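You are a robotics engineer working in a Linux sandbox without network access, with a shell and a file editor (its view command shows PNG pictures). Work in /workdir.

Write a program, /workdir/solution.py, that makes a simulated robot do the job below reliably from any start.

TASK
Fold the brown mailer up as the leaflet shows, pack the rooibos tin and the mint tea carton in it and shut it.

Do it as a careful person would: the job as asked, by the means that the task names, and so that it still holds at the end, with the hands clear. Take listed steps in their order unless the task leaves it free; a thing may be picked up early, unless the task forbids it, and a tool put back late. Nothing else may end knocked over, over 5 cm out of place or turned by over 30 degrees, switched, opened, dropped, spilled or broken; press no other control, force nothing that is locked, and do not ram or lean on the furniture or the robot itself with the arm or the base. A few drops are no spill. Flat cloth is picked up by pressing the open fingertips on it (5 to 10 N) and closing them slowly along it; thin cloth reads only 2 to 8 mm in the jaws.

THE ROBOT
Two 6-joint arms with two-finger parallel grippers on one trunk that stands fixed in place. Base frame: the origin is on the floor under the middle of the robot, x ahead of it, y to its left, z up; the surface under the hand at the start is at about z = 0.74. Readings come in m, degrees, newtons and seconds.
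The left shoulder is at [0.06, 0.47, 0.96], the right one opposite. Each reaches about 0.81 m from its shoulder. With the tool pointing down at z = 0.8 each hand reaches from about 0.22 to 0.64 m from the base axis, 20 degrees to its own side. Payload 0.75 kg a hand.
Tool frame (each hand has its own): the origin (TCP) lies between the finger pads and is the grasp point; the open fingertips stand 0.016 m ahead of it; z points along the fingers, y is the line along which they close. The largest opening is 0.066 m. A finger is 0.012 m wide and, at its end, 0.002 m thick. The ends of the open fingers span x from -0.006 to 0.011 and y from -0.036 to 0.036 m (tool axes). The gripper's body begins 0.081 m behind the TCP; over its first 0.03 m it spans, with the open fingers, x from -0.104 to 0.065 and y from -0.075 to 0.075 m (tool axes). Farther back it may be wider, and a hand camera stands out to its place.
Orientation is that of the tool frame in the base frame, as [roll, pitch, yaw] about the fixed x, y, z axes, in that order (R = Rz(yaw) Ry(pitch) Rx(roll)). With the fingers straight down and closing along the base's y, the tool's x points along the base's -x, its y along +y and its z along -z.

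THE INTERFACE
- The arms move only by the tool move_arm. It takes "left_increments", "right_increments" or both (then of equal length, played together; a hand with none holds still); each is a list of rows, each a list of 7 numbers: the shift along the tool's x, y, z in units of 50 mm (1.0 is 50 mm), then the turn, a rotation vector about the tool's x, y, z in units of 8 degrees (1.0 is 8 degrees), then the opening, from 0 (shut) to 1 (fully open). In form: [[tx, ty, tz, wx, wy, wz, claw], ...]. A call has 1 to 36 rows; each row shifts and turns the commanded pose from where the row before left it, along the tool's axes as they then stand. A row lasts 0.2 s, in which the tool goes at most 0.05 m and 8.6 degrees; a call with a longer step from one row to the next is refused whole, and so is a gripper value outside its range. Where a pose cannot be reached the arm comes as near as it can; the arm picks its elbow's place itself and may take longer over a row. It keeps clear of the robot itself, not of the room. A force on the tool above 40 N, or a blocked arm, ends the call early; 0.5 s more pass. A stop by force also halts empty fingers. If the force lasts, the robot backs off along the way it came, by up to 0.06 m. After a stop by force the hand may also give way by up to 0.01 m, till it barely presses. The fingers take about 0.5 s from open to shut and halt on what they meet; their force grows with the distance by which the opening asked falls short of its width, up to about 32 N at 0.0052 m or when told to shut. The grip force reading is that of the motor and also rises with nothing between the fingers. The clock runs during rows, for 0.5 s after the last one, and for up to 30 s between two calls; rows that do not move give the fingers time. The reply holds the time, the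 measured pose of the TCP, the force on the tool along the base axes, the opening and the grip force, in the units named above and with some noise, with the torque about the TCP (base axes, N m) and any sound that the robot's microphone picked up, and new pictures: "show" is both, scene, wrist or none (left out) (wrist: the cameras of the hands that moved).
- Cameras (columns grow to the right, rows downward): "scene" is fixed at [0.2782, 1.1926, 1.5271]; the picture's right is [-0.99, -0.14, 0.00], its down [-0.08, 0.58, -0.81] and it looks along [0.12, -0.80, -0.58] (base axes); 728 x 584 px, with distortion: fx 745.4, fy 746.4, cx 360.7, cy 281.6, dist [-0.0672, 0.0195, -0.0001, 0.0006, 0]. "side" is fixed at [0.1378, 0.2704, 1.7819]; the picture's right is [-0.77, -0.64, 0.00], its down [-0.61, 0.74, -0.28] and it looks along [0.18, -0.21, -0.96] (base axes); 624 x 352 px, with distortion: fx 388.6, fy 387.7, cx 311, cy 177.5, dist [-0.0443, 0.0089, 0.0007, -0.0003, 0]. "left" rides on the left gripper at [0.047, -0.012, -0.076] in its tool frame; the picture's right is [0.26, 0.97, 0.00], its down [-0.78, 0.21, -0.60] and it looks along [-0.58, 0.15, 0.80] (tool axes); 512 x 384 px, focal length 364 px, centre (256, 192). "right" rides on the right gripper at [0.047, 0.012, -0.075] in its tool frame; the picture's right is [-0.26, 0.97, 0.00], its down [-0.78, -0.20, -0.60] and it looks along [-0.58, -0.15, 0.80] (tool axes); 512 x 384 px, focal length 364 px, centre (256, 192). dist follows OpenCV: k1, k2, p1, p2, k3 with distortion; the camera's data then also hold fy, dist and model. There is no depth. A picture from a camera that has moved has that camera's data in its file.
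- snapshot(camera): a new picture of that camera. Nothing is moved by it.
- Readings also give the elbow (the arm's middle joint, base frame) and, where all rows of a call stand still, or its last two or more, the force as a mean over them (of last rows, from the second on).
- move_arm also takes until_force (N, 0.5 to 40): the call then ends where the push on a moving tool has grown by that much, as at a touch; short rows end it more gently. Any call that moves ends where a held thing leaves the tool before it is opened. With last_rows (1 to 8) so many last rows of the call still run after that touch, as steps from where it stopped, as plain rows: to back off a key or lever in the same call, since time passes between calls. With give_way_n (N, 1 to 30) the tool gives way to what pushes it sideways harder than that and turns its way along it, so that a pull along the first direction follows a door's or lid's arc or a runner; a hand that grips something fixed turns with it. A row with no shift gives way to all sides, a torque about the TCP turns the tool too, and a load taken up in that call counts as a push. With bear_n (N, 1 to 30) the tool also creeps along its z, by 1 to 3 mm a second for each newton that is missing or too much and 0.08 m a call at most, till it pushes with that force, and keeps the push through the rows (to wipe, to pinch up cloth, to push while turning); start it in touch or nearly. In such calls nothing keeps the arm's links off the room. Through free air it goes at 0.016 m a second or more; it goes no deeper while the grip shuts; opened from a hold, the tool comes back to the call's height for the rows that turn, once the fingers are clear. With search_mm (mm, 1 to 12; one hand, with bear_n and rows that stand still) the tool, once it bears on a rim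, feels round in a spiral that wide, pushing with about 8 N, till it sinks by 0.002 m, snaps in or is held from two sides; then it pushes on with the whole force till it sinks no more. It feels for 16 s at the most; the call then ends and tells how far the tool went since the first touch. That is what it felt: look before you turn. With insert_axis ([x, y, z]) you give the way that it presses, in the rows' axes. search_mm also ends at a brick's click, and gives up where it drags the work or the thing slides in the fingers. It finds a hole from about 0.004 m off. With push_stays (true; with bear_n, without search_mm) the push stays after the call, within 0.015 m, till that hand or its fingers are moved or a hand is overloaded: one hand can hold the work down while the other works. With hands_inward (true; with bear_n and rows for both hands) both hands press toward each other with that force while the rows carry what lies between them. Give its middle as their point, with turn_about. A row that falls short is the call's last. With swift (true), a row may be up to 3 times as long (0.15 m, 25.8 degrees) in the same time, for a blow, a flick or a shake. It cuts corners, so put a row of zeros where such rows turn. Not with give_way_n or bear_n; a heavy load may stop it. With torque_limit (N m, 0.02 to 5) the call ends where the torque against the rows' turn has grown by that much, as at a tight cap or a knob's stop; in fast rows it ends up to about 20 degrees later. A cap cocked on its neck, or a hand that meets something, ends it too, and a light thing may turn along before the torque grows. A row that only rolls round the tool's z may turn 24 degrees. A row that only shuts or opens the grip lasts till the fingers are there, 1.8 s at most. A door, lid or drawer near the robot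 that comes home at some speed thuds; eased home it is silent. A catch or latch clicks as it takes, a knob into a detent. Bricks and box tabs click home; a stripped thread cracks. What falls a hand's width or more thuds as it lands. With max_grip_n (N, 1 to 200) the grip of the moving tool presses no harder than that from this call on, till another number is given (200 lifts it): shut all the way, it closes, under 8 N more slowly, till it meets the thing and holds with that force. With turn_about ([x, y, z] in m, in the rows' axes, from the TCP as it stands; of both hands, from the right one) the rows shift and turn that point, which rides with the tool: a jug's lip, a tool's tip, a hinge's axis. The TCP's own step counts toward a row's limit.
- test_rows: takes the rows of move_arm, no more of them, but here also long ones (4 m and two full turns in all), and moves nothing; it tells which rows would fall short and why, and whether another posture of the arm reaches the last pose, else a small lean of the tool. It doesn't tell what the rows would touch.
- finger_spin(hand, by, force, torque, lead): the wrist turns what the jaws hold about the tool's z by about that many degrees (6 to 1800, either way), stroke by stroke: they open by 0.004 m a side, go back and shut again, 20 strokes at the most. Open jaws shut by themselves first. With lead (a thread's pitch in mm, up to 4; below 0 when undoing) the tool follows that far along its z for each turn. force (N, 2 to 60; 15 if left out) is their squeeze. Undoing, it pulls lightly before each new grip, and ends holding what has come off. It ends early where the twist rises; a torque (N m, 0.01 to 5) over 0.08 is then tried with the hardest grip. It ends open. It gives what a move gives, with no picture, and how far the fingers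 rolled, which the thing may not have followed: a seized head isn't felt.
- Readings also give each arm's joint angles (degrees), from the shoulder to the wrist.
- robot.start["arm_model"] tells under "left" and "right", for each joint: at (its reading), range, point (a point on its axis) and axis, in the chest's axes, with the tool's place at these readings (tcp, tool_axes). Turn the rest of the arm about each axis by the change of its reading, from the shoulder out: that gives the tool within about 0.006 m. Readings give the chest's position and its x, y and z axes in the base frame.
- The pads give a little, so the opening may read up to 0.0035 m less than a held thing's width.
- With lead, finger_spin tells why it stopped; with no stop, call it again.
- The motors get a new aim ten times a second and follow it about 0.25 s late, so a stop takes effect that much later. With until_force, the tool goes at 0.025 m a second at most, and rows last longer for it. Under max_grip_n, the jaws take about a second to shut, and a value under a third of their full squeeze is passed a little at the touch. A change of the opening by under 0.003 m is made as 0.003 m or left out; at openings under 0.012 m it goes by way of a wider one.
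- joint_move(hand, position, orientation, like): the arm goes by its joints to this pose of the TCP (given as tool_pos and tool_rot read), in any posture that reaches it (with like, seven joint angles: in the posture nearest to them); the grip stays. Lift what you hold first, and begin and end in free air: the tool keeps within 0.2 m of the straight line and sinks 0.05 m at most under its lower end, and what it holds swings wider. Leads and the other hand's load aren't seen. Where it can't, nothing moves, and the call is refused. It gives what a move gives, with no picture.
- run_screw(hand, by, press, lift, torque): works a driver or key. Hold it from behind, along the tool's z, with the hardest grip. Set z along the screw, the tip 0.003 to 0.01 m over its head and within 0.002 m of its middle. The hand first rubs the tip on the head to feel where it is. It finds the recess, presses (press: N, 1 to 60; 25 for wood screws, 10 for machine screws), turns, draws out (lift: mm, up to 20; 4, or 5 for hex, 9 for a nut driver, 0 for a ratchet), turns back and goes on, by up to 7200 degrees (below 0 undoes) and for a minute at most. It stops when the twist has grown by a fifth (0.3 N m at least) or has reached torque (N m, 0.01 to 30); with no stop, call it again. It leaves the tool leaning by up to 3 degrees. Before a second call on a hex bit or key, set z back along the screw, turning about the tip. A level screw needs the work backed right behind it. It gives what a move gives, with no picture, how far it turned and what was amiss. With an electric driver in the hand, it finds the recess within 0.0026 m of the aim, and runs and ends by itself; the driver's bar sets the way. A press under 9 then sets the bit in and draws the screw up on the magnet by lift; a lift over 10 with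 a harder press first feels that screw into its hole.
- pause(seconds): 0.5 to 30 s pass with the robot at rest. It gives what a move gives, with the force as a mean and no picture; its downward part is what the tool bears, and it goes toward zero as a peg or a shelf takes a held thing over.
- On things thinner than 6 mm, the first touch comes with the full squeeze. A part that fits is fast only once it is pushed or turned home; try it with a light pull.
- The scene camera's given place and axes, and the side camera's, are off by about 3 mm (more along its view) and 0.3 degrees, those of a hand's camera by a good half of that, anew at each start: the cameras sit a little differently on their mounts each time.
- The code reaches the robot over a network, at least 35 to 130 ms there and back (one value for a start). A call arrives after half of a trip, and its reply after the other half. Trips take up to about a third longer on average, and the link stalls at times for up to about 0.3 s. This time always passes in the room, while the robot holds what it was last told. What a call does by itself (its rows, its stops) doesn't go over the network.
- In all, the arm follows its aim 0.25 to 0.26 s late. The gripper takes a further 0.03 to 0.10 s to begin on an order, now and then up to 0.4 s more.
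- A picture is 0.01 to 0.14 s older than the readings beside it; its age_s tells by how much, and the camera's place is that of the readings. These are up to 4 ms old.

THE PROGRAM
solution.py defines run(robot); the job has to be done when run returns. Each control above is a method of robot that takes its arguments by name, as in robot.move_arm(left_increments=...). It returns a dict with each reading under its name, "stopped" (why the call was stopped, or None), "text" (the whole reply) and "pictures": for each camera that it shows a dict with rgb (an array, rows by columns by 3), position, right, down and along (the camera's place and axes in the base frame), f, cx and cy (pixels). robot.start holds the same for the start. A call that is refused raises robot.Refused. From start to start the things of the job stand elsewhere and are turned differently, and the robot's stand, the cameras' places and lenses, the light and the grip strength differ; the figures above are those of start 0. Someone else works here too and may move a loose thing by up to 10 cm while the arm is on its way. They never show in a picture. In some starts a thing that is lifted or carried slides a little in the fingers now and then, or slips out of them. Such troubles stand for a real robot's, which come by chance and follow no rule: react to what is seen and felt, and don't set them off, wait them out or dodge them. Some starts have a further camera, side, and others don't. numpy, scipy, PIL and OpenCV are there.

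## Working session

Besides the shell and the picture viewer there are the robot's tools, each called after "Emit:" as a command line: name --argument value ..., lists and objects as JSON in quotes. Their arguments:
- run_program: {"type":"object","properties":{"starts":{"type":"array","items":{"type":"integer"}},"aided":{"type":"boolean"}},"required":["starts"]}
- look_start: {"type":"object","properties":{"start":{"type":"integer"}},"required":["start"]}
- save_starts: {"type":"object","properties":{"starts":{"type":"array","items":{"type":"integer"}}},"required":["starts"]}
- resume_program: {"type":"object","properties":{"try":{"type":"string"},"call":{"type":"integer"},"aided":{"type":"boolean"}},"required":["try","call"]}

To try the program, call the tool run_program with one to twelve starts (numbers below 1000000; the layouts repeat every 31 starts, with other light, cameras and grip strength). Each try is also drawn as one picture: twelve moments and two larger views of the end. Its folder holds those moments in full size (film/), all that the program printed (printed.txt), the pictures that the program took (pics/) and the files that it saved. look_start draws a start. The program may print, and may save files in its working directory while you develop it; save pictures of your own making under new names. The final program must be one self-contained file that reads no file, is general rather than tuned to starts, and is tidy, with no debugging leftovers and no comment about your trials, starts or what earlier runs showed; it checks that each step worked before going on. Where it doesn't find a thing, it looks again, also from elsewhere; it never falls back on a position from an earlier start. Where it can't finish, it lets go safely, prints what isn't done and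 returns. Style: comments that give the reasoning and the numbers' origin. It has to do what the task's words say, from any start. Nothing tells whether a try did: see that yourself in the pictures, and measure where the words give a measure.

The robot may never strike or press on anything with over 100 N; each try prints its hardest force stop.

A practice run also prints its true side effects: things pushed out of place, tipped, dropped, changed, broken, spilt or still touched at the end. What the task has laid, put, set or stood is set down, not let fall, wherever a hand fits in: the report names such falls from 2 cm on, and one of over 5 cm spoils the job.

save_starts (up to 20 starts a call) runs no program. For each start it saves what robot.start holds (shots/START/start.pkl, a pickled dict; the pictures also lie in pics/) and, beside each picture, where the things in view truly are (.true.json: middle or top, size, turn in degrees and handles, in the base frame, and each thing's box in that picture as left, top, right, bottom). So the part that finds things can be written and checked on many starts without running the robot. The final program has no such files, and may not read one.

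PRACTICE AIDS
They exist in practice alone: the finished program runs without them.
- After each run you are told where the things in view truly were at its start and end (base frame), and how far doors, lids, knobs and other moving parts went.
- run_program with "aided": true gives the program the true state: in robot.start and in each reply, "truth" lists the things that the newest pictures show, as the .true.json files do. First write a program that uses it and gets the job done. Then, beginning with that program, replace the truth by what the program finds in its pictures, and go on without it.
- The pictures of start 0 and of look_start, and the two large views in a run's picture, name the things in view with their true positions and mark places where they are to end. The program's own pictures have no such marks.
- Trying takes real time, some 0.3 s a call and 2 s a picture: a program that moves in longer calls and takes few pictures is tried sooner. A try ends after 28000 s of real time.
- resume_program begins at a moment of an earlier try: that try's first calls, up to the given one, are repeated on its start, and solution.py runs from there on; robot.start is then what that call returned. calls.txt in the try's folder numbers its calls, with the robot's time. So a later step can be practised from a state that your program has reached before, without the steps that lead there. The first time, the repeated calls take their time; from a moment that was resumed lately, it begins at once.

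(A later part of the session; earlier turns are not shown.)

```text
truly, at the end (base frame, m): brown mailer middle [0.372, -0.007, 0.741], turned -91.0 degrees; rooibos tin middle [0.377, 0.027, 0.752], turned -180.0 degrees; brown mailer inside top [0.376, -0.007, 0.743], turned -91.0 degrees; mint tea carton middle [0.38, -0.047, 0.752], turned -180.0 degrees; brown mailer right wall top middle [0.37, -0.102, 0.805], turned to 83.6 degrees (shut 90.0, open 0.0); brown mailer left wall top middle [0.373, 0.088, 0.804], turned to 92.0 degrees (shut 90.0, open 0.0); brown mailer right outer wall middle [0.37, -0.106, 0.773], turned to 89.6 degrees (shut 90.0, open 0.0); brown mailer right back ear middle [0.401, -0.103, 0.771], turned to 89.5 degrees (shut 90.0, open 0.0); brown mailer right inner wall middle [0.37, -0.098, 0.774], turned to 95.7 degrees (shut 90.0, open 0.0); brown mailer left outer wall middle [0.373, 0.091, 0.773], turned to 89.6 degrees (shut 90.0, open 0.0); brown mailer right front ear middle [0.338, -0.102, 0.772], turned to 89.5 degrees (shut 90.0, open 0.0); brown mailer right lid wing middle [0.371, -0.091, 0.779], turned to 98.6 degrees (shut 90.0, open 0.0); brown mailer left back ear middle [0.404, 0.088, 0.771], turned to 89.5 degrees (shut 90.0, open 0.0); brown mailer left inner wall middle [0.373, 0.084, 0.773], turned to 87.3 degrees (shut 90.0, open 0.0); brown mailer left front ear middle [0.342, 0.089, 0.772], turned to 89.5 degrees (shut 90.0, open 0.0); brown mailer left lid wing middle [0.374, 0.077, 0.779], turned to 98.1 degrees (shut 90.0, open 0.0)
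truly, parts that move: brown mailer right wall top turns from 90 (shut) to 0 (open) degrees: 0 at the start, -0.1 to 86.6 on the way, 83.6 at the end; brown mailer right outer wall turns from 90 (shut) to 0 (open) degrees: -0 at the start, -0.1 to 90.9 on the way, 89.6 at the end; brown mailer right inner wall turns from 90 (shut) to 0 (open) degrees: 0 at the start, -0.1 to 110.2 on the way, 95.7 at the end; brown mailer right back ear turns from 90 (shut) to 0 (open) degrees: 0 at the start, -13.2 to 172 on the way, 89.5 at the end; brown mailer right front ear turns from 90 (shut) to 0 (open) degrees: -0 at the start, -33.4 to 172 on the way, 89.5 at the end; brown mailer left back ear turns from 90 (shut) to 0 (open) degrees: 0 at the start, -26.5 to 172 on the way, 89.5 at the end; brown mailer left wall top turns from 90 (shut) to 0 (open) degrees: 0 at the start, -0.1 to 93.4 on the way, 92 at the end; brown mailer left outer wall turns from 90 (shut) to 0 (open) degrees: -0 at the start, -0 to 90.6 on the way, 89.6 at the end
done: the mailer is folded, packed and shut

start 620019: the program ran to its end; ended at 909 s after 346 calls; force stops 1, the hardest at 40 N; side effects: none; picture: runs/099_start620019/film.png
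truly, at the start (base frame, m): brown mailer middle [0.344, -0.124, 0.741], turned -110.0 degrees; rooibos tin middle [0.31, 0.145, 0.749], turned -112.0 degrees; brown mailer inside top [0.348, -0.125, 0.743], turned -110.0 degrees; mint tea carton middle [0.455, -0.421, 0.749], turned -29.0 degrees; brown mailer left outer wall middle [0.388, -0.002, 0.741], turned to -0.0 degrees (shut 90.0, open 0.0); brown mailer left wall top middle [0.4, 0.031, 0.741], turned to 0.0 degrees (shut 90.0, open 0.0); brown mailer left front ear middle [0.303, 0.018, 0.741], turned to -0.0 degrees (shut 90.0, open 0.0); brown mailer left inner wall middle [0.412, 0.063, 0.741], turned to 0.0 degrees (shut 90.0, open 0.0); brown mailer right back ear middle [0.385, -0.266, 0.741], turned to 0.0 degrees (shut 90.0, open 0.0); brown mailer right wall top middle [0.288, -0.279, 0.741], turned to 0.0 degrees (shut 90.0, open 0.0); brown mailer right inner wall middle [0.276, -0.311, 0.741], turned to 0.0 degrees (shut 90.0, open 0.0); brown mailer left back ear middle [0.466, -0.04, 0.741], turned to 0.0 degrees (shut 90.0, open 0.0); brown mailer right outer wall middle [0.3, -0.246, 0.741], turned to -0.0 degrees (shut 90.0, open 0.0); brown mailer front wall middle [0.262, -0.094, 0.741], turned to 0.0 degrees (shut 90.0, open 0.0); brown mailer right lid wing middle [0.471, -0.287, 0.741], turned to 0.0 degrees (shut 90.0, open 0.0); brown mailer back wall middle [0.427, -0.154, 0.741], turned to -0.0 degrees (shut 90.0, open 0.0)
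truly, at the end (base frame, m): brown mailer middle [0.383, -0.006, 0.741], turned -92.0 degrees; rooibos tin middle [0.39, 0.029, 0.752], turned -2.0 degrees; brown mailer inside top [0.387, -0.006, 0.743], turned -92.0 degrees; mint tea carton middle [0.389, -0.044, 0.752], turned -2.0 degrees; brown mailer right wall top middle [0.38, -0.101, 0.805], turned to 80.3 degrees (shut 90.0, open 0.0); brown mailer left wall top middle [0.387, 0.089, 0.805], turned to 82.0 degrees (shut 90.0, open 0.0); brown mailer right outer wall middle [0.379, -0.105, 0.773], turned to 89.6 degrees (shut 90.0, open 0.0); brown mailer left outer wall middle [0.387, 0.092, 0.773], turned to 89.6 degrees (shut 90.0, open 0.0); brown mailer right back ear middle [0.411, -0.102, 0.771], turned to 89.5 degrees (shut 90.0, open 0.0); brown mailer right inner wall middle [0.38, -0.097, 0.775], turned to 99.0 degrees (shut 90.0, open 0.0); brown mailer left front ear middle [0.356, 0.09, 0.772], turned to 89.5 degrees (shut 90.0, open 0.0); brown mailer right front ear middle [0.348, -0.1, 0.772], turned to 89.5 degrees (shut 90.0, open 0.0); brown mailer left inner wall middle [0.387, 0.085, 0.774], turned to 97.2 degrees (shut 90.0, open 0.0); brown mailer right lid wing middle [0.381, -0.09, 0.779], turned to 98.2 degrees (shut 90.0, open 0.0); brown mailer left back ear middle [0.418, 0.088, 0.771], turned to 89.5 degrees (shut 90.0, open 0.0); brown mailer left lid wing middle [0.388, 0.077, 0.779], turned to 98.1 degrees (shut 90.0, open 0.0)
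truly, parts that move: brown mailer left outer wall turns from 90 (shut) to 0 (open) degrees: -0 at the start, -0 to 90.6 on the way, 89.6 at the end; brown mailer left wall top turns from 90 (shut) to 0 (open) degrees: 0 at the start, -0.1 to 98.1 on the way, 82 at the end; brown mailer left front ear turns from 90 (shut) to 0 (open) degrees: -0 at the start, -33 to 172 on the way, 89.5 at the end; brown mailer left inner wall turns from 90 (shut) to 0 (open) degrees: 0 at the start, -0.1 to 104.5 on the way, 97.2 at the end; brown mailer right back ear turns from 90 (shut) to 0 (open) degrees: 0 at the start, -13.1 to 172 on the way, 89.5 at the end; brown mailer right wall top turns from 90 (shut) to 0 (open) degrees: 0 at the start, -0.2 to 85.8 on the way, 80.3 at the end; brown mailer right inner wall turns from 90 (shut) to 0 (open) degrees: 0 at the start, -0.1 to 111 on the way, 99 at the end; brown mailer left back ear turns from 90 (shut) to 0 (open) degrees: 0 at the start, -25.8 to 172 on the way, 89.5 at the end
done: the mailer is folded, packed and shut

start 620020: the program ran to its end; ended at 897 s after 349 calls; force stops 0; side effects: none; picture: runs/099_start620020/film.png
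truly, at the start (base frame, m): brown mailer middle [0.354, 0.12, 0.741], turned -69.0 degrees; rooibos tin middle [0.437, 0.438, 0.749], turned 22.0 degrees; brown mailer inside top [0.358, 0.122, 0.743], turned -69.0 degrees; mint tea carton middle [0.393, -0.224, 0.749], turned 28.0 degrees; brown mailer left back ear middle [0.393, 0.263, 0.741], turned to 0.0 degrees (shut 90.0, open 0.0); brown mailer left inner wall middle [0.283, 0.306, 0.741], turned to 0.0 degrees (shut 90.0, open 0.0); brown mailer left wall top middle [0.296, 0.274, 0.741], turned to 0.0 degrees (shut 90.0, open 0.0); brown mailer left outer wall middle [0.308, 0.242, 0.741], turned to -0.0 degrees (shut 90.0, open 0.0); brown mailer left lid wing middle [0.478, 0.285, 0.741], turned to 0.0 degrees (shut 90.0, open 0.0); brown mailer right front ear middle [0.316, -0.023, 0.741], turned to -0.0 degrees (shut 90.0, open 0.0); brown mailer front wall middle [0.272, 0.089, 0.741], turned to 0.0 degrees (shut 90.0, open 0.0); brown mailer right outer wall middle [0.401, -0.001, 0.741], turned to -0.0 degrees (shut 90.0, open 0.0); brown mailer right wall top middle [0.413, -0.034, 0.741], turned to 0.0 degrees (shut 90.0, open 0.0); brown mailer left front ear middle [0.231, 0.201, 0.741], turned to -0.0 degrees (shut 90.0, open 0.0); brown mailer back wall middle [0.437, 0.152, 0.741], turned to -0.0 degrees (shut 90.0, open 0.0); brown mailer right inner wall middle [0.425, -0.066, 0.741], turned to 0.0 degrees (shut 90.0, open 0.0)
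truly, at the end (base frame, m): brown mailer middle [0.383, 0.005, 0.741], turned -90.0 degrees; rooibos tin middle [0.388, 0.039, 0.752], turned -179.0 degrees; brown mailer inside top [0.387, 0.005, 0.743], turned -90.0 degrees; mint tea carton middle [0.391, -0.033, 0.752], turned -179.0 degrees; brown mailer left wall top middle [0.383, 0.101, 0.805], turned to 83.3 degrees (shut 90.0, open 0.0); brown mailer right wall top middle [0.383, -0.09, 0.805], turned to 82.5 degrees (shut 90.0, open 0.0); brown mailer left outer wall middle [0.383, 0.104, 0.773], turned to 89.6 degrees (shut 90.0, open 0.0); brown mailer right outer wall middle [0.383, -0.093, 0.773], turned to 89.6 degrees (shut 90.0, open 0.0); brown mailer left back ear middle [0.414, 0.101, 0.771], turned to 89.5 degrees (shut 90.0, open 0.0); brown mailer left inner wall middle [0.383, 0.097, 0.774], turned to 96.0 degrees (shut 90.0, open 0.0); brown mailer left front ear middle [0.351, 0.101, 0.772], turned to 89.5 degrees (shut 90.0, open 0.0); brown mailer right inner wall middle [0.383, -0.086, 0.774], turned to 96.8 degrees (shut 90.0, open 0.0); brown mailer left lid wing middle [0.384, 0.089, 0.779], turned to 98.0 degrees (shut 90.0, open 0.0); brown mailer right front ear middle [0.351, -0.09, 0.772], turned to 89.5 degrees (shut 90.0, open 0.0); brown mailer right back ear middle [0.414, -0.09, 0.771], turned to 89.5 degrees (shut 90.0, open 0.0); brown mailer right lid wing middle [0.384, -0.078, 0.779], turned to 98.0 degrees (shut 90.0, open 0.0)
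truly, parts that move: brown mailer left back ear turns from 90 (shut) to 0 (open) degrees: 0 at the start, -25 to 172 on the way, 89.5 at the end; brown mailer left inner wall turns from 90 (shut) to 0 (open) degrees: 0 at the start, -0.1 to 109.1 on the way, 96 at the end; brown mailer left wall top turns from 90 (shut) to 0 (open) degrees: 0 at the start, -0.1 to 93.4 on the way, 83.3 at the end; brown mailer left outer wall turns from 90 (shut) to 0 (open) degrees: -0 at the start, -0 to 90.6 on the way, 89.6 at the end; brown mailer left lid wing turns from 90 (shut) to 0 (open) degrees: 0 at the start, -17.6 to 172 on the way, 98 at the end; brown mailer right front ear turns from 90 (shut) to 0 (open) degrees: -0 at the start, -45.9 to 172 on the way, 89.5 at the end; brown mailer front wall turns from 90 (shut) to 0 (open) degrees: 0 at the start, 0 to 151.3 on the way, 89.4 at the end; brown mailer right outer wall turns from 90 (shut) to 0 (open) degrees: -0 at the start, -0 to 90.7 on the way, 89.6 at the end
trouble: the mint tea carton is no longer under the hand
done: the mailer is folded, packed and shut

start 620021: the program ran to its end; ended at 919 s after 343 calls; force stops 0; side effects: none; picture: runs/099_start620021/film.png
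truly, at the start (base frame, m): brown mailer middle [0.324, -0.055, 0.741], turned -96.0 degrees; rooibos tin middle [0.338, 0.246, 0.749], turned -173.0 degrees; brown mailer inside top [0.328, -0.055, 0.743], turned -96.0 degrees; mint tea carton middle [0.456, -0.327, 0.749], turned -73.0 degrees; brown mailer left wall top middle [0.34, 0.109, 0.741], turned to 0.0 degrees (shut 90.0, open 0.0); brown mailer left outer wall middle [0.336, 0.075, 0.741], turned to -0.0 degrees (shut 90.0, open 0.0); brown mailer left inner wall middle [0.343, 0.143, 0.741], turned to 0.0 degrees (shut 90.0, open 0.0); brown mailer left back ear middle [0.421, 0.056, 0.741], turned to 0.0 degrees (shut 90.0, open 0.0); brown mailer left front ear middle [0.249, 0.073, 0.741], turned to -0.0 degrees (shut 90.0, open 0.0); brown mailer back wall middle [0.411, -0.063, 0.741], turned to -0.0 degrees (shut 90.0, open 0.0); brown mailer left lid wing middle [0.508, 0.038, 0.741], turned to 0.0 degrees (shut 90.0, open 0.0); brown mailer front wall middle [0.236, -0.046, 0.741], turned to 0.0 degrees (shut 90.0, open 0.0); brown mailer right outer wall middle [0.311, -0.184, 0.741], turned to -0.0 degrees (shut 90.0, open 0.0); brown mailer right wall top middle [0.308, -0.219, 0.741], turned to 0.0 degrees (shut 90.0, open 0.0); brown mailer right back ear middle [0.398, -0.183, 0.741], turned to 0.0 degrees (shut 90.0, open 0.0); brown mailer right front ear middle [0.226, -0.166, 0.741], turned to -0.0 degrees (shut 90.0, open 0.0)
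truly, at the end (base frame, m): brown mailer middle [0.379, -0.003, 0.741], turned -89.0 degrees; rooibos tin middle [0.384, 0.029, 0.752], turned 0.0 degrees; brown mailer inside top [0.383, -0.003, 0.743], turned -89.0 degrees; mint tea carton middle [0.386, -0.043, 0.752], turned -178.0 degrees; brown mailer right wall top middle [0.38, -0.098, 0.805], turned to 88.3 degrees (shut 90.0, open 0.0); brown mailer left wall top middle [0.377, 0.092, 0.805], turned to 87.2 degrees (shut 90.0, open 0.0); brown mailer right outer wall middle [0.38, -0.102, 0.773], turned to 89.6 degrees (shut 90.0, open 0.0); brown mailer left outer wall middle [0.377, 0.095, 0.773], turned to 89.6 degrees (shut 90.0, open 0.0); brown mailer right inner wall middle [0.38, -0.094, 0.774], turned to 91.1 degrees (shut 90.0, open 0.0); brown mailer right front ear middle [0.348, -0.099, 0.772], turned to 89.5 degrees (shut 90.0, open 0.0); brown mailer right back ear middle [0.411, -0.098, 0.771], turned to 89.5 degrees (shut 90.0, open 0.0); brown mailer left back ear middle [0.408, 0.093, 0.771], turned to 89.5 degrees (shut 90.0, open 0.0); brown mailer left inner wall middle [0.377, 0.088, 0.774], turned to 92.1 degrees (shut 90.0, open 0.0); brown mailer right lid wing middle [0.381, -0.087, 0.779], turned to 98.1 degrees (shut 90.0, open 0.0); brown mailer left front ear middle [0.346, 0.092, 0.772], turned to 89.5 degrees (shut 90.0, open 0.0); brown mailer left lid wing middle [0.379, 0.081, 0.779], turned to 98.2 degrees (shut 90.0, open 0.0)
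truly, parts that move: brown mailer left wall top turns from 90 (shut) to 0 (open) degrees: 0 at the start, -0.1 to 98.2 on the way, 87.2 at the end; brown mailer left outer wall turns from 90 (shut) to 0 (open) degrees: -0 at the start, -0.1 to 90.6 on the way, 89.6 at the end; brown mailer left inner wall turns from 90 (shut) to 0 (open) degrees: 0 at the start, 0 to 109 on the way, 92.1 at the end; brown mailer left back ear turns from 90 (shut) to 0 (open) degrees: 0 at the start, -27.8 to 172 on the way, 89.5 at the end; brown mailer left front ear turns from 90 (shut) to 0 (open) degrees: -0 at the start, -35.9 to 172 on the way, 89.5 at the end; brown mailer back wall turns from 90 (shut) to 0 (open) degrees: -0 at the start, -0.1 to 148.1 on the way, 90.9 at the end; brown mailer left lid wing turns from 90 (shut) to 0 (open) degrees: 0 at the start, -17.4 to 172 on the way, 98.2 at the end; brown mailer front wall turns from 90 (shut) to 0 (open) degrees: 0 at the start, 0 to 148.8 on the way, 89.3 at the end
done: the mailer is folded, packed and shut

start 620022: the program ran to its end; ended at 890 s after 320 calls; force stops 0; side effects: none; picture: runs/099_start620022/film.png
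truly, at the start (base frame, m): brown mailer middle [0.292, -0.039, 0.741], turned -72.0 degrees; rooibos tin middle [0.452, 0.313, 0.749], turned -122.0 degrees; brown mailer inside top [0.295, -0.038, 0.743], turned -72.0 degrees; mint tea carton middle [0.443, -0.437, 0.749], turned 72.0 degrees; brown mailer left back ear middle [0.337, 0.102, 0.741], turned to 0.0 degrees (shut 90.0, open 0.0); brown mailer left outer wall middle [0.252, 0.085, 0.741], turned to -0.0 degrees (shut 90.0, open 0.0); brown mailer left wall top middle [0.241, 0.118, 0.741], turned to 0.0 degrees (shut 90.0, open 0.0); brown mailer left lid wing middle [0.424, 0.12, 0.741], turned to 0.0 degrees (shut 90.0, open 0.0); brown mailer left inner wall middle [0.23, 0.15, 0.741], turned to 0.0 degrees (shut 90.0, open 0.0); brown mailer back wall middle [0.376, -0.012, 0.741], turned to -0.0 degrees (shut 90.0, open 0.0); brown mailer right outer wall middle [0.332, -0.163, 0.741], turned to -0.0 degrees (shut 90.0, open 0.0); brown mailer right wall top middle [0.343, -0.196, 0.741], turned to 0.0 degrees (shut 90.0, open 0.0); brown mailer lid middle [0.458, 0.015, 0.741], turned to -0.0 degrees (shut 90.0, open 0.0); brown mailer left front ear middle [0.172, 0.048, 0.741], turned to -0.0 degrees (shut 90.0, open 0.0); brown mailer right front ear middle [0.246, -0.18, 0.741], turned to -0.0 degrees (shut 90.0, open 0.0); brown mailer right inner wall middle [0.353, -0.228, 0.741], turned to 0.0 degrees (shut 90.0, open 0.0)
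truly, at the end (base frame, m): brown mailer middle [0.369, -0.004, 0.741], turned -88.0 degrees; rooibos tin middle [0.376, 0.034, 0.752], turned 1.0 degrees; brown mailer inside top [0.373, -0.004, 0.743], turned -88.0 degrees; mint tea carton middle [0.378, -0.042, 0.752], turned 3.0 degrees; brown mailer right wall top middle [0.372, -0.099, 0.805], turned to 82.8 degrees (shut 90.0, open 0.0); brown mailer left wall top middle [0.365, 0.091, 0.805], turned to 84.0 degrees (shut 90.0, open 0.0); brown mailer right outer wall middle [0.372, -0.103, 0.773], turned to 89.6 degrees (shut 90.0, open 0.0); brown mailer right front ear middle [0.34, -0.1, 0.772], turned to 89.5 degrees (shut 90.0, open 0.0); brown mailer left outer wall middle [0.365, 0.094, 0.773], turned to 89.6 degrees (shut 90.0, open 0.0); brown mailer right inner wall middle [0.372, -0.096, 0.774], turned to 96.5 degrees (shut 90.0, open 0.0); brown mailer right back ear middle [0.403, -0.098, 0.771], turned to 89.5 degrees (shut 90.0, open 0.0); brown mailer right lid wing middle [0.373, -0.088, 0.779], turned to 98.4 degrees (shut 90.0, open 0.0); brown mailer left back ear middle [0.396, 0.092, 0.771], turned to 89.5 degrees (shut 90.0, open 0.0); brown mailer left inner wall middle [0.365, 0.087, 0.774], turned to 95.4 degrees (shut 90.0, open 0.0); brown mailer left front ear middle [0.334, 0.09, 0.772], turned to 89.5 degrees (shut 90.0, open 0.0); brown mailer left lid wing middle [0.367, 0.079, 0.779], turned to 98.0 degrees (shut 90.0, open 0.0)
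truly, parts that move: brown mailer left back ear turns from 90 (shut) to 0 (open) degrees: 0 at the start, -27.8 to 172 on the way, 89.5 at the end; brown mailer left outer wall turns from 90 (shut) to 0 (open) degrees: -0 at the start, -0 to 90.6 on the way, 89.6 at the end; brown mailer left wall top turns from 90 (shut) to 0 (open) degrees: 0 at the start, -0.1 to 98.1 on the way, 84 at the end; brown mailer left lid wing turns from 90 (shut) to 0 (open) degrees: 0 at the start, -17.4 to 172 on the way, 98 at the end; brown mailer left inner wall turns from 90 (shut) to 0 (open) degrees: 0 at the start, -0.1 to 107.5 on the way, 95.4 at the end; brown mailer back wall turns from 90 (shut) to 0 (open) degrees: -0 at the start, -0.1 to 148.2 on the way, 90.9 at the end; brown mailer right outer wall turns from 90 (shut) to 0 (open) degrees: -0 at the start, -0.1 to 91 on the way, 89.6 at the end; brown mailer right wall top turns from 90 (shut) to 0 (open) degrees: 0 at the start, -1.6 to 93.9 on the way, 82.8 at the end
done: the mailer is folded, packed and shut
```

```bash
cd /workdir && md5sum solution.py keep/final_097.py && ls runs | tail -30 && ls runs/099_start620014 runs/099_start620014/pics | head -150 && cat runs/099_start620014/printed.txt
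```

```text
51dd8204dd22d2fc17eb0b69fcdd279d  solution.py
51dd8204dd22d2fc17eb0b69fcdd279d  keep/final_097.py
097_start154
097_start155
097_start156
097_start157
097_start158
097_start159
098_start31006
098_start31007
098_start31010
098_start31013
098_start31017
098_start31018
098_start31023
098_start31026
098_start31027
098_start31028
098_start31029
098_start31030
099_start620005
099_start620008
099_start620009
099_start620011
099_start620012
099_start620014
099_start620015
099_start620016
099_start620019
099_start620020
099_start620021
099_start620022
runs/099_start620014:
calls.txt
film
film.png
pics
printed.txt
solution.py

runs/099_start620014/pics:
000_left.json
000_left.png
000_right.json
000_right.png
000_scene.json
000_scene.png
000_side.json
000_side.png
002_scene.json
002_scene.png
003_side.json
003_side.png
004_left.json
004_left.png
005_right.json
005_right.png
008_left.json
008_left.png
009_right.json
009_right.png
011_left.json
011_left.png
012_right.json
012_right.png
015_left.json
015_left.png
016_right.json
016_right.png
018_left.json
018_left.png
019_right.json
019_right.png
022_scene.json
022_scene.png
023_side.json
023_side.png
024_left.json
024_left.png
025_right.json
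025_right.png
028_left.json
028_left.png
029_right.json
029_right.png
030_scene.json
030_scene.png
033_left.json
033_left.png
035_left.json
035_left.png
036_right.json
036_right.png
037_scene.json
037_scene.png
040_right.json
040_right.png
042_right.json
042_right.png
044_right.json
044_right.png
056_left.json
056_left.png
057_right.json
057_right.png
058_scene.json
058_scene.png
060_left.json
060_left.png
061_right.json
061_right.png
062_scene.json
062_scene.png
067_left.json
067_left.png
068_right.json
068_right.png
069_scene.json
069_scene.png
081_left.json
081_left.png
082_right.json
082_right.png
083_scene.json
083_scene.png
100_left.json
100_left.png
101_right.json
101_right.png
102_scene.json
102_scene.png
104_left.json
104_left.png
105_right.json
105_right.png
106_scene.json
106_scene.png
111_left.json
111_left.png
112_right.json
112_right.png
113_scene.json
113_scene.png
115_left.json
115_left.png
116_right.json
116_right.png
117_scene.json
117_scene.png
121_left.json
121_left.png
122_right.json
122_right.png
123_scene.json
123_scene.png
138_left.json
138_left.png
139_right.json
139_right.png
140_scene.json
140_scene.png
153_left.json
153_left.png
154_right.json
154_right.png
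155_scene.json
155_scene.png
157_left.json
157_left.png
158_right.json
158_right.png
159_scene.json
159_scene.png
163_left.json
163_left.png
164_right.json
164_right.png
165_scene.json
165_scene.png
178_left.json
178_left.png
179_right.json
trouble: the left hand has not got hold of the tuck flap (opening 0.0 mm)
trouble: the left hand has not got hold of the tuck flap (opening 0.0 mm)
trouble: the left hand has not got hold of the tuck flap (opening 0.0 mm)
trouble: the left hand has not got hold of the tuck flap (opening 0.0 mm)
not done, with all that follows it: fold the tuck flap (it has not held after five tries)
```

```bash
cd /workdir && cat src/7_pack.py
```

```text
# ---------------------------------------------------------------------------------------------------
# Moving the tin and the carton
# ---------------------------------------------------------------------------------------------------

# The jaws across a thing's width, their ends 5 mm over its underside. The lean keeps the camera off the lid.
GRASP = at([0, 0, 0.005], tilt(0, 12, 180), TIP)
# From here the hand's camera has the whole thing in view.
INSPECT = shifted(GRASP, x=0.03, z=0.09)
HALF_TURN = pose([0, 0, 0], turn(Z, 180))
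# Each thing goes on its own side of the tray, with room for a finger between them and for the tuck in front.
PACKED = pose([0.004, 0.032, THICK])
# The way down into the tray and out again, under the lid's lean and over the walls, and a view into it.
INTO_TRAY = [at([x, y, z], tilt(0, lean, 180), TIP) for x, y, z, lean in
             ((-0.03, 0.14, 0.12, 28), (-0.025, 0, 0.085, 28), (-0.015, 0, 0.045, 19))]
LOOK_IN = at([-0.02, 0.01, 0.16], tilt(0, 28, 180), TIP)
# Where a hand goes to look for a thing that no camera has seen (base frame).
LOOKOUTS = [pose([x, y, TABLE + 0.17], tilt(0, 0, yaw)) for x, y, yaw in
            ((0.3, 0.3, 0), (0.42, 0.3, 160), (0.33, 0.42, 0), (0.42, 0.42, 140), (0.36, 0.3, 90), (0.36, 0.3, -90))]
# The hand's turn and the shift that draw a thing away from the robot's plate, or into the arm's reach.
FROM_PLATE, FROM_AFAR = (tilt(180, 15, 0), 0.045 * X), (tilt(0, 27, 90), -0.07 * X)
# The parts of the table that the mailer or a low part of a hand passes over: x from, x to, greatest |y|.
WORK_AREA = [(0.17, 0.61, 0.17), (0.22, 0.555, 0.255), (0.32, 0.49, 0.29), (0.32, 0.41, 0.37)]


class Thing:
    """The tin or the carton, the hand that moves it, and where it was last seen (base frame)."""

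    def __init__(self, name, bot):
        self.name, self.bot, self.width = name, bot, GOODS[name][1]
        self.pose = self.hand = None
        self.in_tray = self.packed = False

    def sight(self, views, floor=TABLE):
        """The best fit in these views, or None. A hand's camera is nearer and counts for more."""
        fits = [(overlap + 0.2 * (view.name in SIDES), T) for view in views
                for overlap, T in [self.bot.world.find_goods(view, self.name, floor)] if overlap > 0.45]
        return max(fits, key=lambda fit: fit[0])[1] if fits else None

    def follow(self, views):
        """Note it if the fixed camera has a clear view of the thing somewhere else."""
        overlap, T = (0, None) if self.in_tray or self.pose is None else self.bot.world.find_goods(views[-1], self.name)
        if overlap > 0.7 and gap(T, self.pose)[0] > 0.02:
            self.pose = T

    def seek(self):
        bot = self.bot
        for T in [None] + LOOKOUTS:
            for hand in bot.hands if T is not None else ():
                with suppress(Trouble):
                    hand.plan().swing(hand.from_base(sided(hand.side, T)), OPEN).stay(2).run()
            self.pose = self.sight(bot.snap([*bot.fixed_cameras, *SIDES]))
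            if self.pose is not None:
                return
        raise Unfinished(f'the {self.name} is nowhere to be seen')

    def approach(self, T):
        return self.hand.plan().swing(shifted(T @ INSPECT, z=0.02), OPEN).line(T @ INSPECT)

    def handle(self, T):
        """The thing's pose as its hand sees it, turned end for end if that is the easier way to take it."""
        hand, ways = self.hand, []
        for way in (hand.from_base(T), hand.from_base(T) @ HALF_TURN):
            try:
                plan = self.approach(way).line(way @ GRASP)
            except Trouble:
                continue
            room = min(self.room_to_plate(way), self.bot.room_to_card(hand, plan.q, OPEN, standing=True), 0.03)
            clear = self.bot.world.clear[cells(apply(hand.to_base(way @ GRASP), hand_points(hand.side, OPEN)))].mean()
            ways.append((room + 0.03 * clear + 1e-4 * hand.chain.room(plan.q), way))
        if not ways:
            raise Trouble(f'the {self.name} is out of reach')
        return max(ways, key=lambda way: way[0])[1]

    def room_to_plate(self, T):
        return distance_to_plate(apply(self.hand.to_base(T @ GRASP), hand_points(self.hand.side, OPEN)))

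    def draw_out(self, R, shift):
        """Slide a thing that the jaws cannot get at, with a fingertip on it."""
        hand = self.hand
        T = at(self.pose[:3, 3] + GOODS_HEIGHT * Z, R, TIP)
        on, off = hand.from_base(T), hand.from_base(shifted(T, *shift))
        plan = hand.plan().swing(shifted(off, z=0.09), 0).line(shifted(on, z=0.07))
        plan.press(on, 6).line(off, step=0.008).relax().by(z=0.07).run()
        self.pose = shifted(self.pose, *shift)

    def locate(self):
        """Bring the hand over the thing and look, until the thing is where the hand expects it.

        Returns its pose as the hand sees it. Once the tray is folded, a thing that was lost may lie in it.
        """
        hand, bot = self.hand, self.bot
        nearest = lambda T: min((hand.from_base(self.pose) @ half for half in (np.eye(4), HALF_TURN)),
                                key=lambda way: gap(way, T)[1])
        for _ in range(6):
            if self.in_tray or (self.pose is None and bot.locked):
                look_in(hand.plan().swing(INTO_TRAY[0], OPEN))
                if self.in_tray:
                    return nearest(PACKED)
            if self.pose is None:
                self.seek()
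            try:
                T = self.handle(self.pose)
            except Trouble:
                self.draw_out(*(FROM_AFAR if self.pose[0, 3] > 0.4 else FROM_PLATE))
                continue
            if bot.room_to_card(hand, hand.plan().swing(T @ GRASP).q, OPEN, standing=True) < 0.003:
                self.draw_out(tilt(0, 12, 180), 0.06 * np.sign(self.pose[1, 3] - bot.world.mailer()[1, 3]) * Y)
                continue
            self.approach(T).stay(2).run()
            self.pose = self.sight(bot.snap([hand.side]))
            if self.pose is not None and gap(nearest(T), T)[0] < 0.015 and gap(nearest(T), T)[1] < 20:
                if self.room_to_plate(nearest(T)) > 0.01:
                    return nearest(T)
                self.draw_out(*FROM_PLATE)
        raise Trouble(f'the {self.name} is not seen clearly')

    def take(self):
        """Grip the thing with 15 N, which does not dent the carton. Returns the pose that it was taken at."""
        hand, T = self.hand, self.locate() @ GRASP
        plan = hand.plan().line(INTO_TRAY[1], opening=self.width + 0.012) if self.in_tray else hand.plan()
        plan.line(shifted(T, z=0.03), step=0.015).stay(1).run()
        expected, self.pose = self.pose, self.sight(self.bot.snap([hand.side]))
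        if self.pose is None or gap(self.pose, expected)[0] > 0.02:
            raise Trouble(f'the {self.name} is no longer under the hand')
        plan = hand.plan().line(T, step=0.008).stay(1)
        if self.in_tray and self.bot.room_to_card(hand, plan.q, plan.opening, standing=True) < -0.004:
            raise Trouble(f'the jaws do not fit round the {self.name}')
        plan.run()
        hand.plan().stay(7, 0).run(max_grip_n=15)
        check_grip(hand, self.width - 0.005, self.width + 0.003, 'the ' + self.name)
        return T

    def carry(self, plan):
        self.pose = None
        plan.run(carrying=True)
        check_grip(self.hand, self.width - 0.005, self.width + 0.003, 'the ' + self.name)

    def set_down(self, T):
        hand = self.hand
        self.carry(hand.plan().line(shifted(T, z=0.012), step=0.012).line(T, push=-3 * Z, step=0.004))
        hand.plan().relax().stay(4, self.width + 0.007).run(max_grip_n=200)
        self.pose = hand.to_base(T @ inv(GRASP))
        hand.plan().line(shifted(T, z=0.03)).run()

    def move(self, route, goal):
        """Take the thing along the route to the goal. If that fails with it in the hand, it is put back."""
        hand, origin = self.hand, self.take()
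        try:
            way = route(hand.plan(), origin)
            self.carry(way)
            self.set_down(goal)
        except Trouble:
            if hand.width > self.width - 0.005 and hand.opening == 0:
                plan = hand.plan().relax()
                if self.pose is None:
                    reached = np.argmin([np.linalg.norm(q - hand.reading) for q, _, _ in way.steps])
                    for step in way.steps[reached::-1]:
                        plan.add(*step)
                plan.run()
                self.set_down(origin)
            raise


def footprint(T, margin):
    """The map's cells under a thing, and those within the margin of it."""
    local = apply(inv(T), np.dstack([MAP, np.full(MAP.shape[:2], TABLE)]))
    return (abs(local[..., :2]) < np.max(list(GOODS.values()), 0) / 2 + margin).all(2)


def needed_area(bot):
    """The work area, and the blank's way to it while it is flat."""
    area = np.zeros(MAP.shape[:2], np.uint8)
    for first, last, half_width in WORK_AREA:
        area[(MAP[..., 0] > first) & (MAP[..., 0] < last) & (abs(MAP[..., 1]) < half_width)] = 1
    if bot.world.angle('back') < 10:
        for t in np.linspace(0, 1, 20):
            paint_blank(area, between(bot.world.mailer(), FOR_BACK, t), 1.04)
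    return area > 0


def in_the_way(thing):
    return thing.pose is None or (needed_area(thing.bot) & footprint(thing.pose, 0.003)).any()


def clear_table(bot):
    for thing in bot.things:
        if in_the_way(thing):
            park(thing)
            bot.watch()


def park(thing):
    """Put a thing that lies in the way on a bare part of the table that is not needed: near where it is,
    and if possible within 0.5 m of the shoulder, where the hand can take it at any turn."""
    bot, hand = thing.bot, thing.hand
    thing.locate()
    if in_the_way(thing):
        free = (bot.world.bare | footprint(thing.pose, 0.025)) & ~needed_area(bot)
        free = cv2.erode(np.uint8(free), np.ones((21, 13), np.uint8)) > 0  # 105 x 65 mm
        places = MAP[free][::3]
        way, reach = (np.linalg.norm(places - p[:2], axis=1) for p in (thing.pose[:, 3], hand.chain.points[0]))
        for x, y in places[np.argsort(way + 5 * np.maximum(reach - 0.5, 0))]:
            try:
                goal = thing.handle(on_table(x, y)) @ GRASP
            except Trouble:
                continue
            if thing.room_to_plate(goal @ inv(GRASP)) > 0.02:
                break
        else:
            raise Trouble(f'there is no room to put the {thing.name} aside')
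        thing.move(lambda plan, T: plan.line(shifted(T, z=0.035)).swing(shifted(goal, z=0.035)), goal)
        hand.plan().line(goal @ inv(GRASP) @ INSPECT).run()


def look_in(plan):
    """End a plan with a look into the tray. Note what lies in it, and what of that lies in its place.

    A thing has to keep to its own half, and 8 mm from the walls that a wing or the tuck flap slides down.
    """
    hand = plan.hand
    plan.line(LOOK_IN).stay(2).run()
    views = hand.bot.snap([hand.side])
    for thing in hand.bot.things:
        T = thing.sight(views, TABLE + THICK)
        if T is not None and (abs(hand.from_base(T)[:2, 3]) < [WALL, OUTER]).all():
            x, y, _ = apply(thing.hand.from_base(T), goods_corners(thing.name)).T
            thing.pose, thing.in_tray, thing.packed = T, True, x.min() > -0.05 and -0.004 < y.min() < y.max() < 0.073
        elif thing.in_tray:
            thing.pose, thing.in_tray, thing.packed = None, False, False
    hand.plan().line(INTO_TRAY[0]).run()


def pack(thing):
    hand, T = thing.hand, PACKED @ GRASP

    def route(plan, origin):
        plan.line(shifted(origin, z=0.01))
        if not thing.in_tray:
            plan.line(shifted(origin, z=0.035)).swing(shifted(T, -0.04, 0.23, 0.095))
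            plan.line(shifted(T, -0.035, 0.1, 0.092), shifted(T, -0.012, 0, 0.092), shifted(T, -0.003, 0, 0.06))
        return plan

    square_tray(thing.bot)
    if thing.in_tray:
        look_in(hand.plan().swing(INTO_TRAY[0], OPEN))
    if not thing.packed:
        thing.move(route, T)
        thing.in_tray = True
        look_in(hand.plan().line(shifted(T, -0.012, 0, 0.09)))


# ---------------------------------------------------------------------------------------------------
# Closing
# ---------------------------------------------------------------------------------------------------

def hold_tray(hand):
    """Hold the tray down with a fingertip on each of the two things in it."""
    hand.plan().swing(INTO_TRAY[0], OPEN).line(*INTO_TRAY[1:]).run()
    hold(hand, at([-0.014, 0, THICK + GOODS_HEIGHT], tilt(0, 12, 180), TIP), 16)


def leave_tray(hand):
    return hand.plan().relax().line(*INTO_TRAY[::-1]).retire()


def crease_tuck(hand):
    """Take the tuck flap by its faces, from the side, and turn it over to 110 degrees."""
    def grip(angle):
        M = panel('tuck', back=90, lid=lid_angle(hand.bot), tuck=angle)
        return at(apply(M, [TUCK + 0.032, 0.058, 0]), frame(-Y - 0.2 * M[:3, 0], x=M[:3, 0]), TIP)

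    first = hand.angle('tuck')
    hold_tray(hand.other)
    hand.plan().swing(backed(grip(first), 0.075), 0.05).line(grip(first), step=0.015).stay(4, 0).run()
    check_grip(hand, 0.0008, 0.006, 'the tuck flap')
    plan = hand.plan().line(*map(grip, np.linspace(first, 110, 15)[1:])).stay(12)
    plan.line(*map(grip, (100, 90, 80, 70, 62))).stay(3, 0.03).back(0.125).run()
    leave_tray(hand.other).run()


# The way of the finger that sweeps a wing in: out from the wing's crease and inside the lid (mm).
WING_SWEEP = [(75, -26), (43, -24), (44, 0), (42, 19), (33, 31), (18, 39), (2, 41), (-16, 38)]


def fold_wing(hand):
    """Like an ear, at the height where the wing is widest."""
    def place(out, inside, opening=50):
        x = WALL - 0.048 * cs(lid_angle(hand.bot))[1] + (opening / 2 - inside) / 1e3
        return at([x, WING + out / 1e3, 0.113], tilt(-90, 78, -90), TIP)

    way, (out, inside) = [place(*p) for p in WING_SWEEP], WING_SWEEP[-1]
    hold_tray(hand.other)
    plan = hand.plan().swing(shifted(way[0], y=0.015, z=0.01), 0.05).line(way[1], step=0.015).line(*way[2:], step=0.006)
    plan = pinch(plan, lambda inside, opening: place(out, inside, opening), inside)
    plan.line(place(10, 36, 60), shifted(place(75, 36, 60), z=0.01), step=0.015).run()
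    leave_tray(hand.other).run()


def lean_lid(hand):
    """Crease the lid's hinge by pressing straight down on the tuck's crease; that needs no hold."""
    def place(angle, above=0.0):
        M = panel('tuck', back=90, lid=angle, tuck=hand.angle('tuck') + 4)
        return at(apply(M, [TUCK + 0.006, 0, -THICK / 2 - 0.002]) + above * Z, tilt(0, 16, 180), TIP)

    first = lid_angle(hand.bot)
    plan = hand.plan().swing(shifted(place(first, 0.025), y=0.16), OPEN).line(place(first, 0.014))
    plan.line(*map(place, np.linspace(first, 40, 8)), push=-3.5 * Z, step=0.008)
    plan.line(*map(place, np.linspace(40, 71, 7)), push=-3 * Z, step=0.008).stay(20)
    for angle, force in ((60, 2), (50, 1), (41, 0)):
        plan.line(place(angle), push=-force * Z, step=0.012)
    plan.line(place(38, 0.02), step=0.012).by(y=0.16, z=0.01).run()


# An open finger behind the back wall, which takes the push that curls the tuck under.
BACKSTOP = at([0.064, 0, 0.038], turn(X, -40) @ tilt(0, -15, 0), TIP)
# Angles of the lid and the tuck that bring the tuck's edge down just inside the front wall.
CLOSING = np.array([(42, 62), (43, 80), (45, 96), (49, 108), (54, 113), (61, 113), (68, 111)], float)


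def corner_grip(lid, tuck):
    """The jaws astride the tuck's crease, a finger 30 mm down the tuck and one 20 mm down the lid: pose,
    opening, and the force that holds both creases (0.17 N m at 115 degrees, 0.24 N m at 70)."""
    on_lid, on_tuck = (panel(name, back=90, lid=lid, tuck=tuck) for name in ('lid', 'tuck'))
    p, q = apply(on_tuck, [TUCK + 0.03, 0, -THICK / 2]), apply(on_lid, [TUCK - 0.02, 0, -THICK / 2])
    curl, length = max(0.17 * (tuck - 60) / 55 / 0.03, 0), TUCK - LID
    lower = (np.clip(0.24 * (lid - 35) / 35, 0, 0.26) - curl * (0.03 + length * cs(tuck)[0])) / (length - 0.02)
    R = frame(np.cross(Y, q - p), x=Y) @ turn(Y, -np.interp(lid + tuck, [104, 150], [15, 5]))
    return at((p + q) / 2 + 0.008 * Y, R, TIP), np.linalg.norm(p - q), curl * on_tuck[:3, 2] + lower * on_lid[:3, 2]


def lid_press(angle, lean):
    return at(apply(panel('lid', back=90, lid=angle), [TUCK - 0.02, 0, -THICK / 2]), tilt(0, lean, -90), pad(1, 0.05))


def curl_tuck(hand):
    """Curl the tuck under and steer it in behind the front wall."""
    bot, backer, way = hand.bot, hand.other, CLOSING.copy()
    way[0] = lid_angle(bot), hand.angle('tuck')
    T, opening, _ = corner_grip(*way[0])
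    bot.run(hand.plan().swing(shifted(T, y=0.14, z=0.04), opening).line(shifted(T, z=0.04), shifted(T, z=0.012)),
            backer.plan().swing(shifted(BACKSTOP, 0.025, 0.12, 0.03), OPEN))
    bot.run(hand.plan().line(T, step=0.008),
            backer.plan().line(shifted(BACKSTOP, 0.012, 0.01), BACKSTOP, step=0.01))
    correction = np.zeros(3)
    for i in range(len(way) - 1):
        plan, backing = hand.plan(), backer.plan()
        for t in quarters(i, i + 1):
            T, opening, force = corner_grip(*blend(way, t))
            plan.line(shifted(T, *correction), opening=opening, push=0.7 * force)
            backing.line(BACKSTOP, push=-np.clip(0.7 * force[0], 1, 4) * X)
        bot.run(plan.stay(1), backing)
        # The arm is soft and the creases' force is known only roughly, so what it lags by is added.
        correction = np.clip(correction + 0.7 * (apply(T, TIP) - apply(hand.now, TIP)) * [1, 0, 1], -0.02, 0.02)
    bot.run(hand.plan().line(lid_press(71, 35), lid_press(74, 20), opening=0.05, push=-3 * Z, step=0.006),
            backer.plan().relax())


def shut_lid(hand):
    """Press the lid home. It stays down by more than 70 degrees only if the tuck is in already."""
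    bot, backer = hand.bot, hand.other
    curl = lid_angle(bot) < 70
    if curl:
        curl_tuck(hand)
    else:
        hand.plan().swing(shifted(lid_press(74, 20), z=0.05), 0.05).line(lid_press(74, 20)).run()
    plan = hand.plan()
    for angle, lean, force in ((78, 15, 4), (82, 10, 5), (86, 8, 6), (90, 8, 7), (92, 8, 10)):
        plan.line(lid_press(angle, lean), push=-force * Z, step=0.006)
    plan.stay(15).relax().by(z=0.05, step=0.01).run()
    if curl:
        backer.plan().line(shifted(BACKSTOP, 0.012, 0.01), shifted(BACKSTOP, 0.025, 0.12, 0.03)).run()
```

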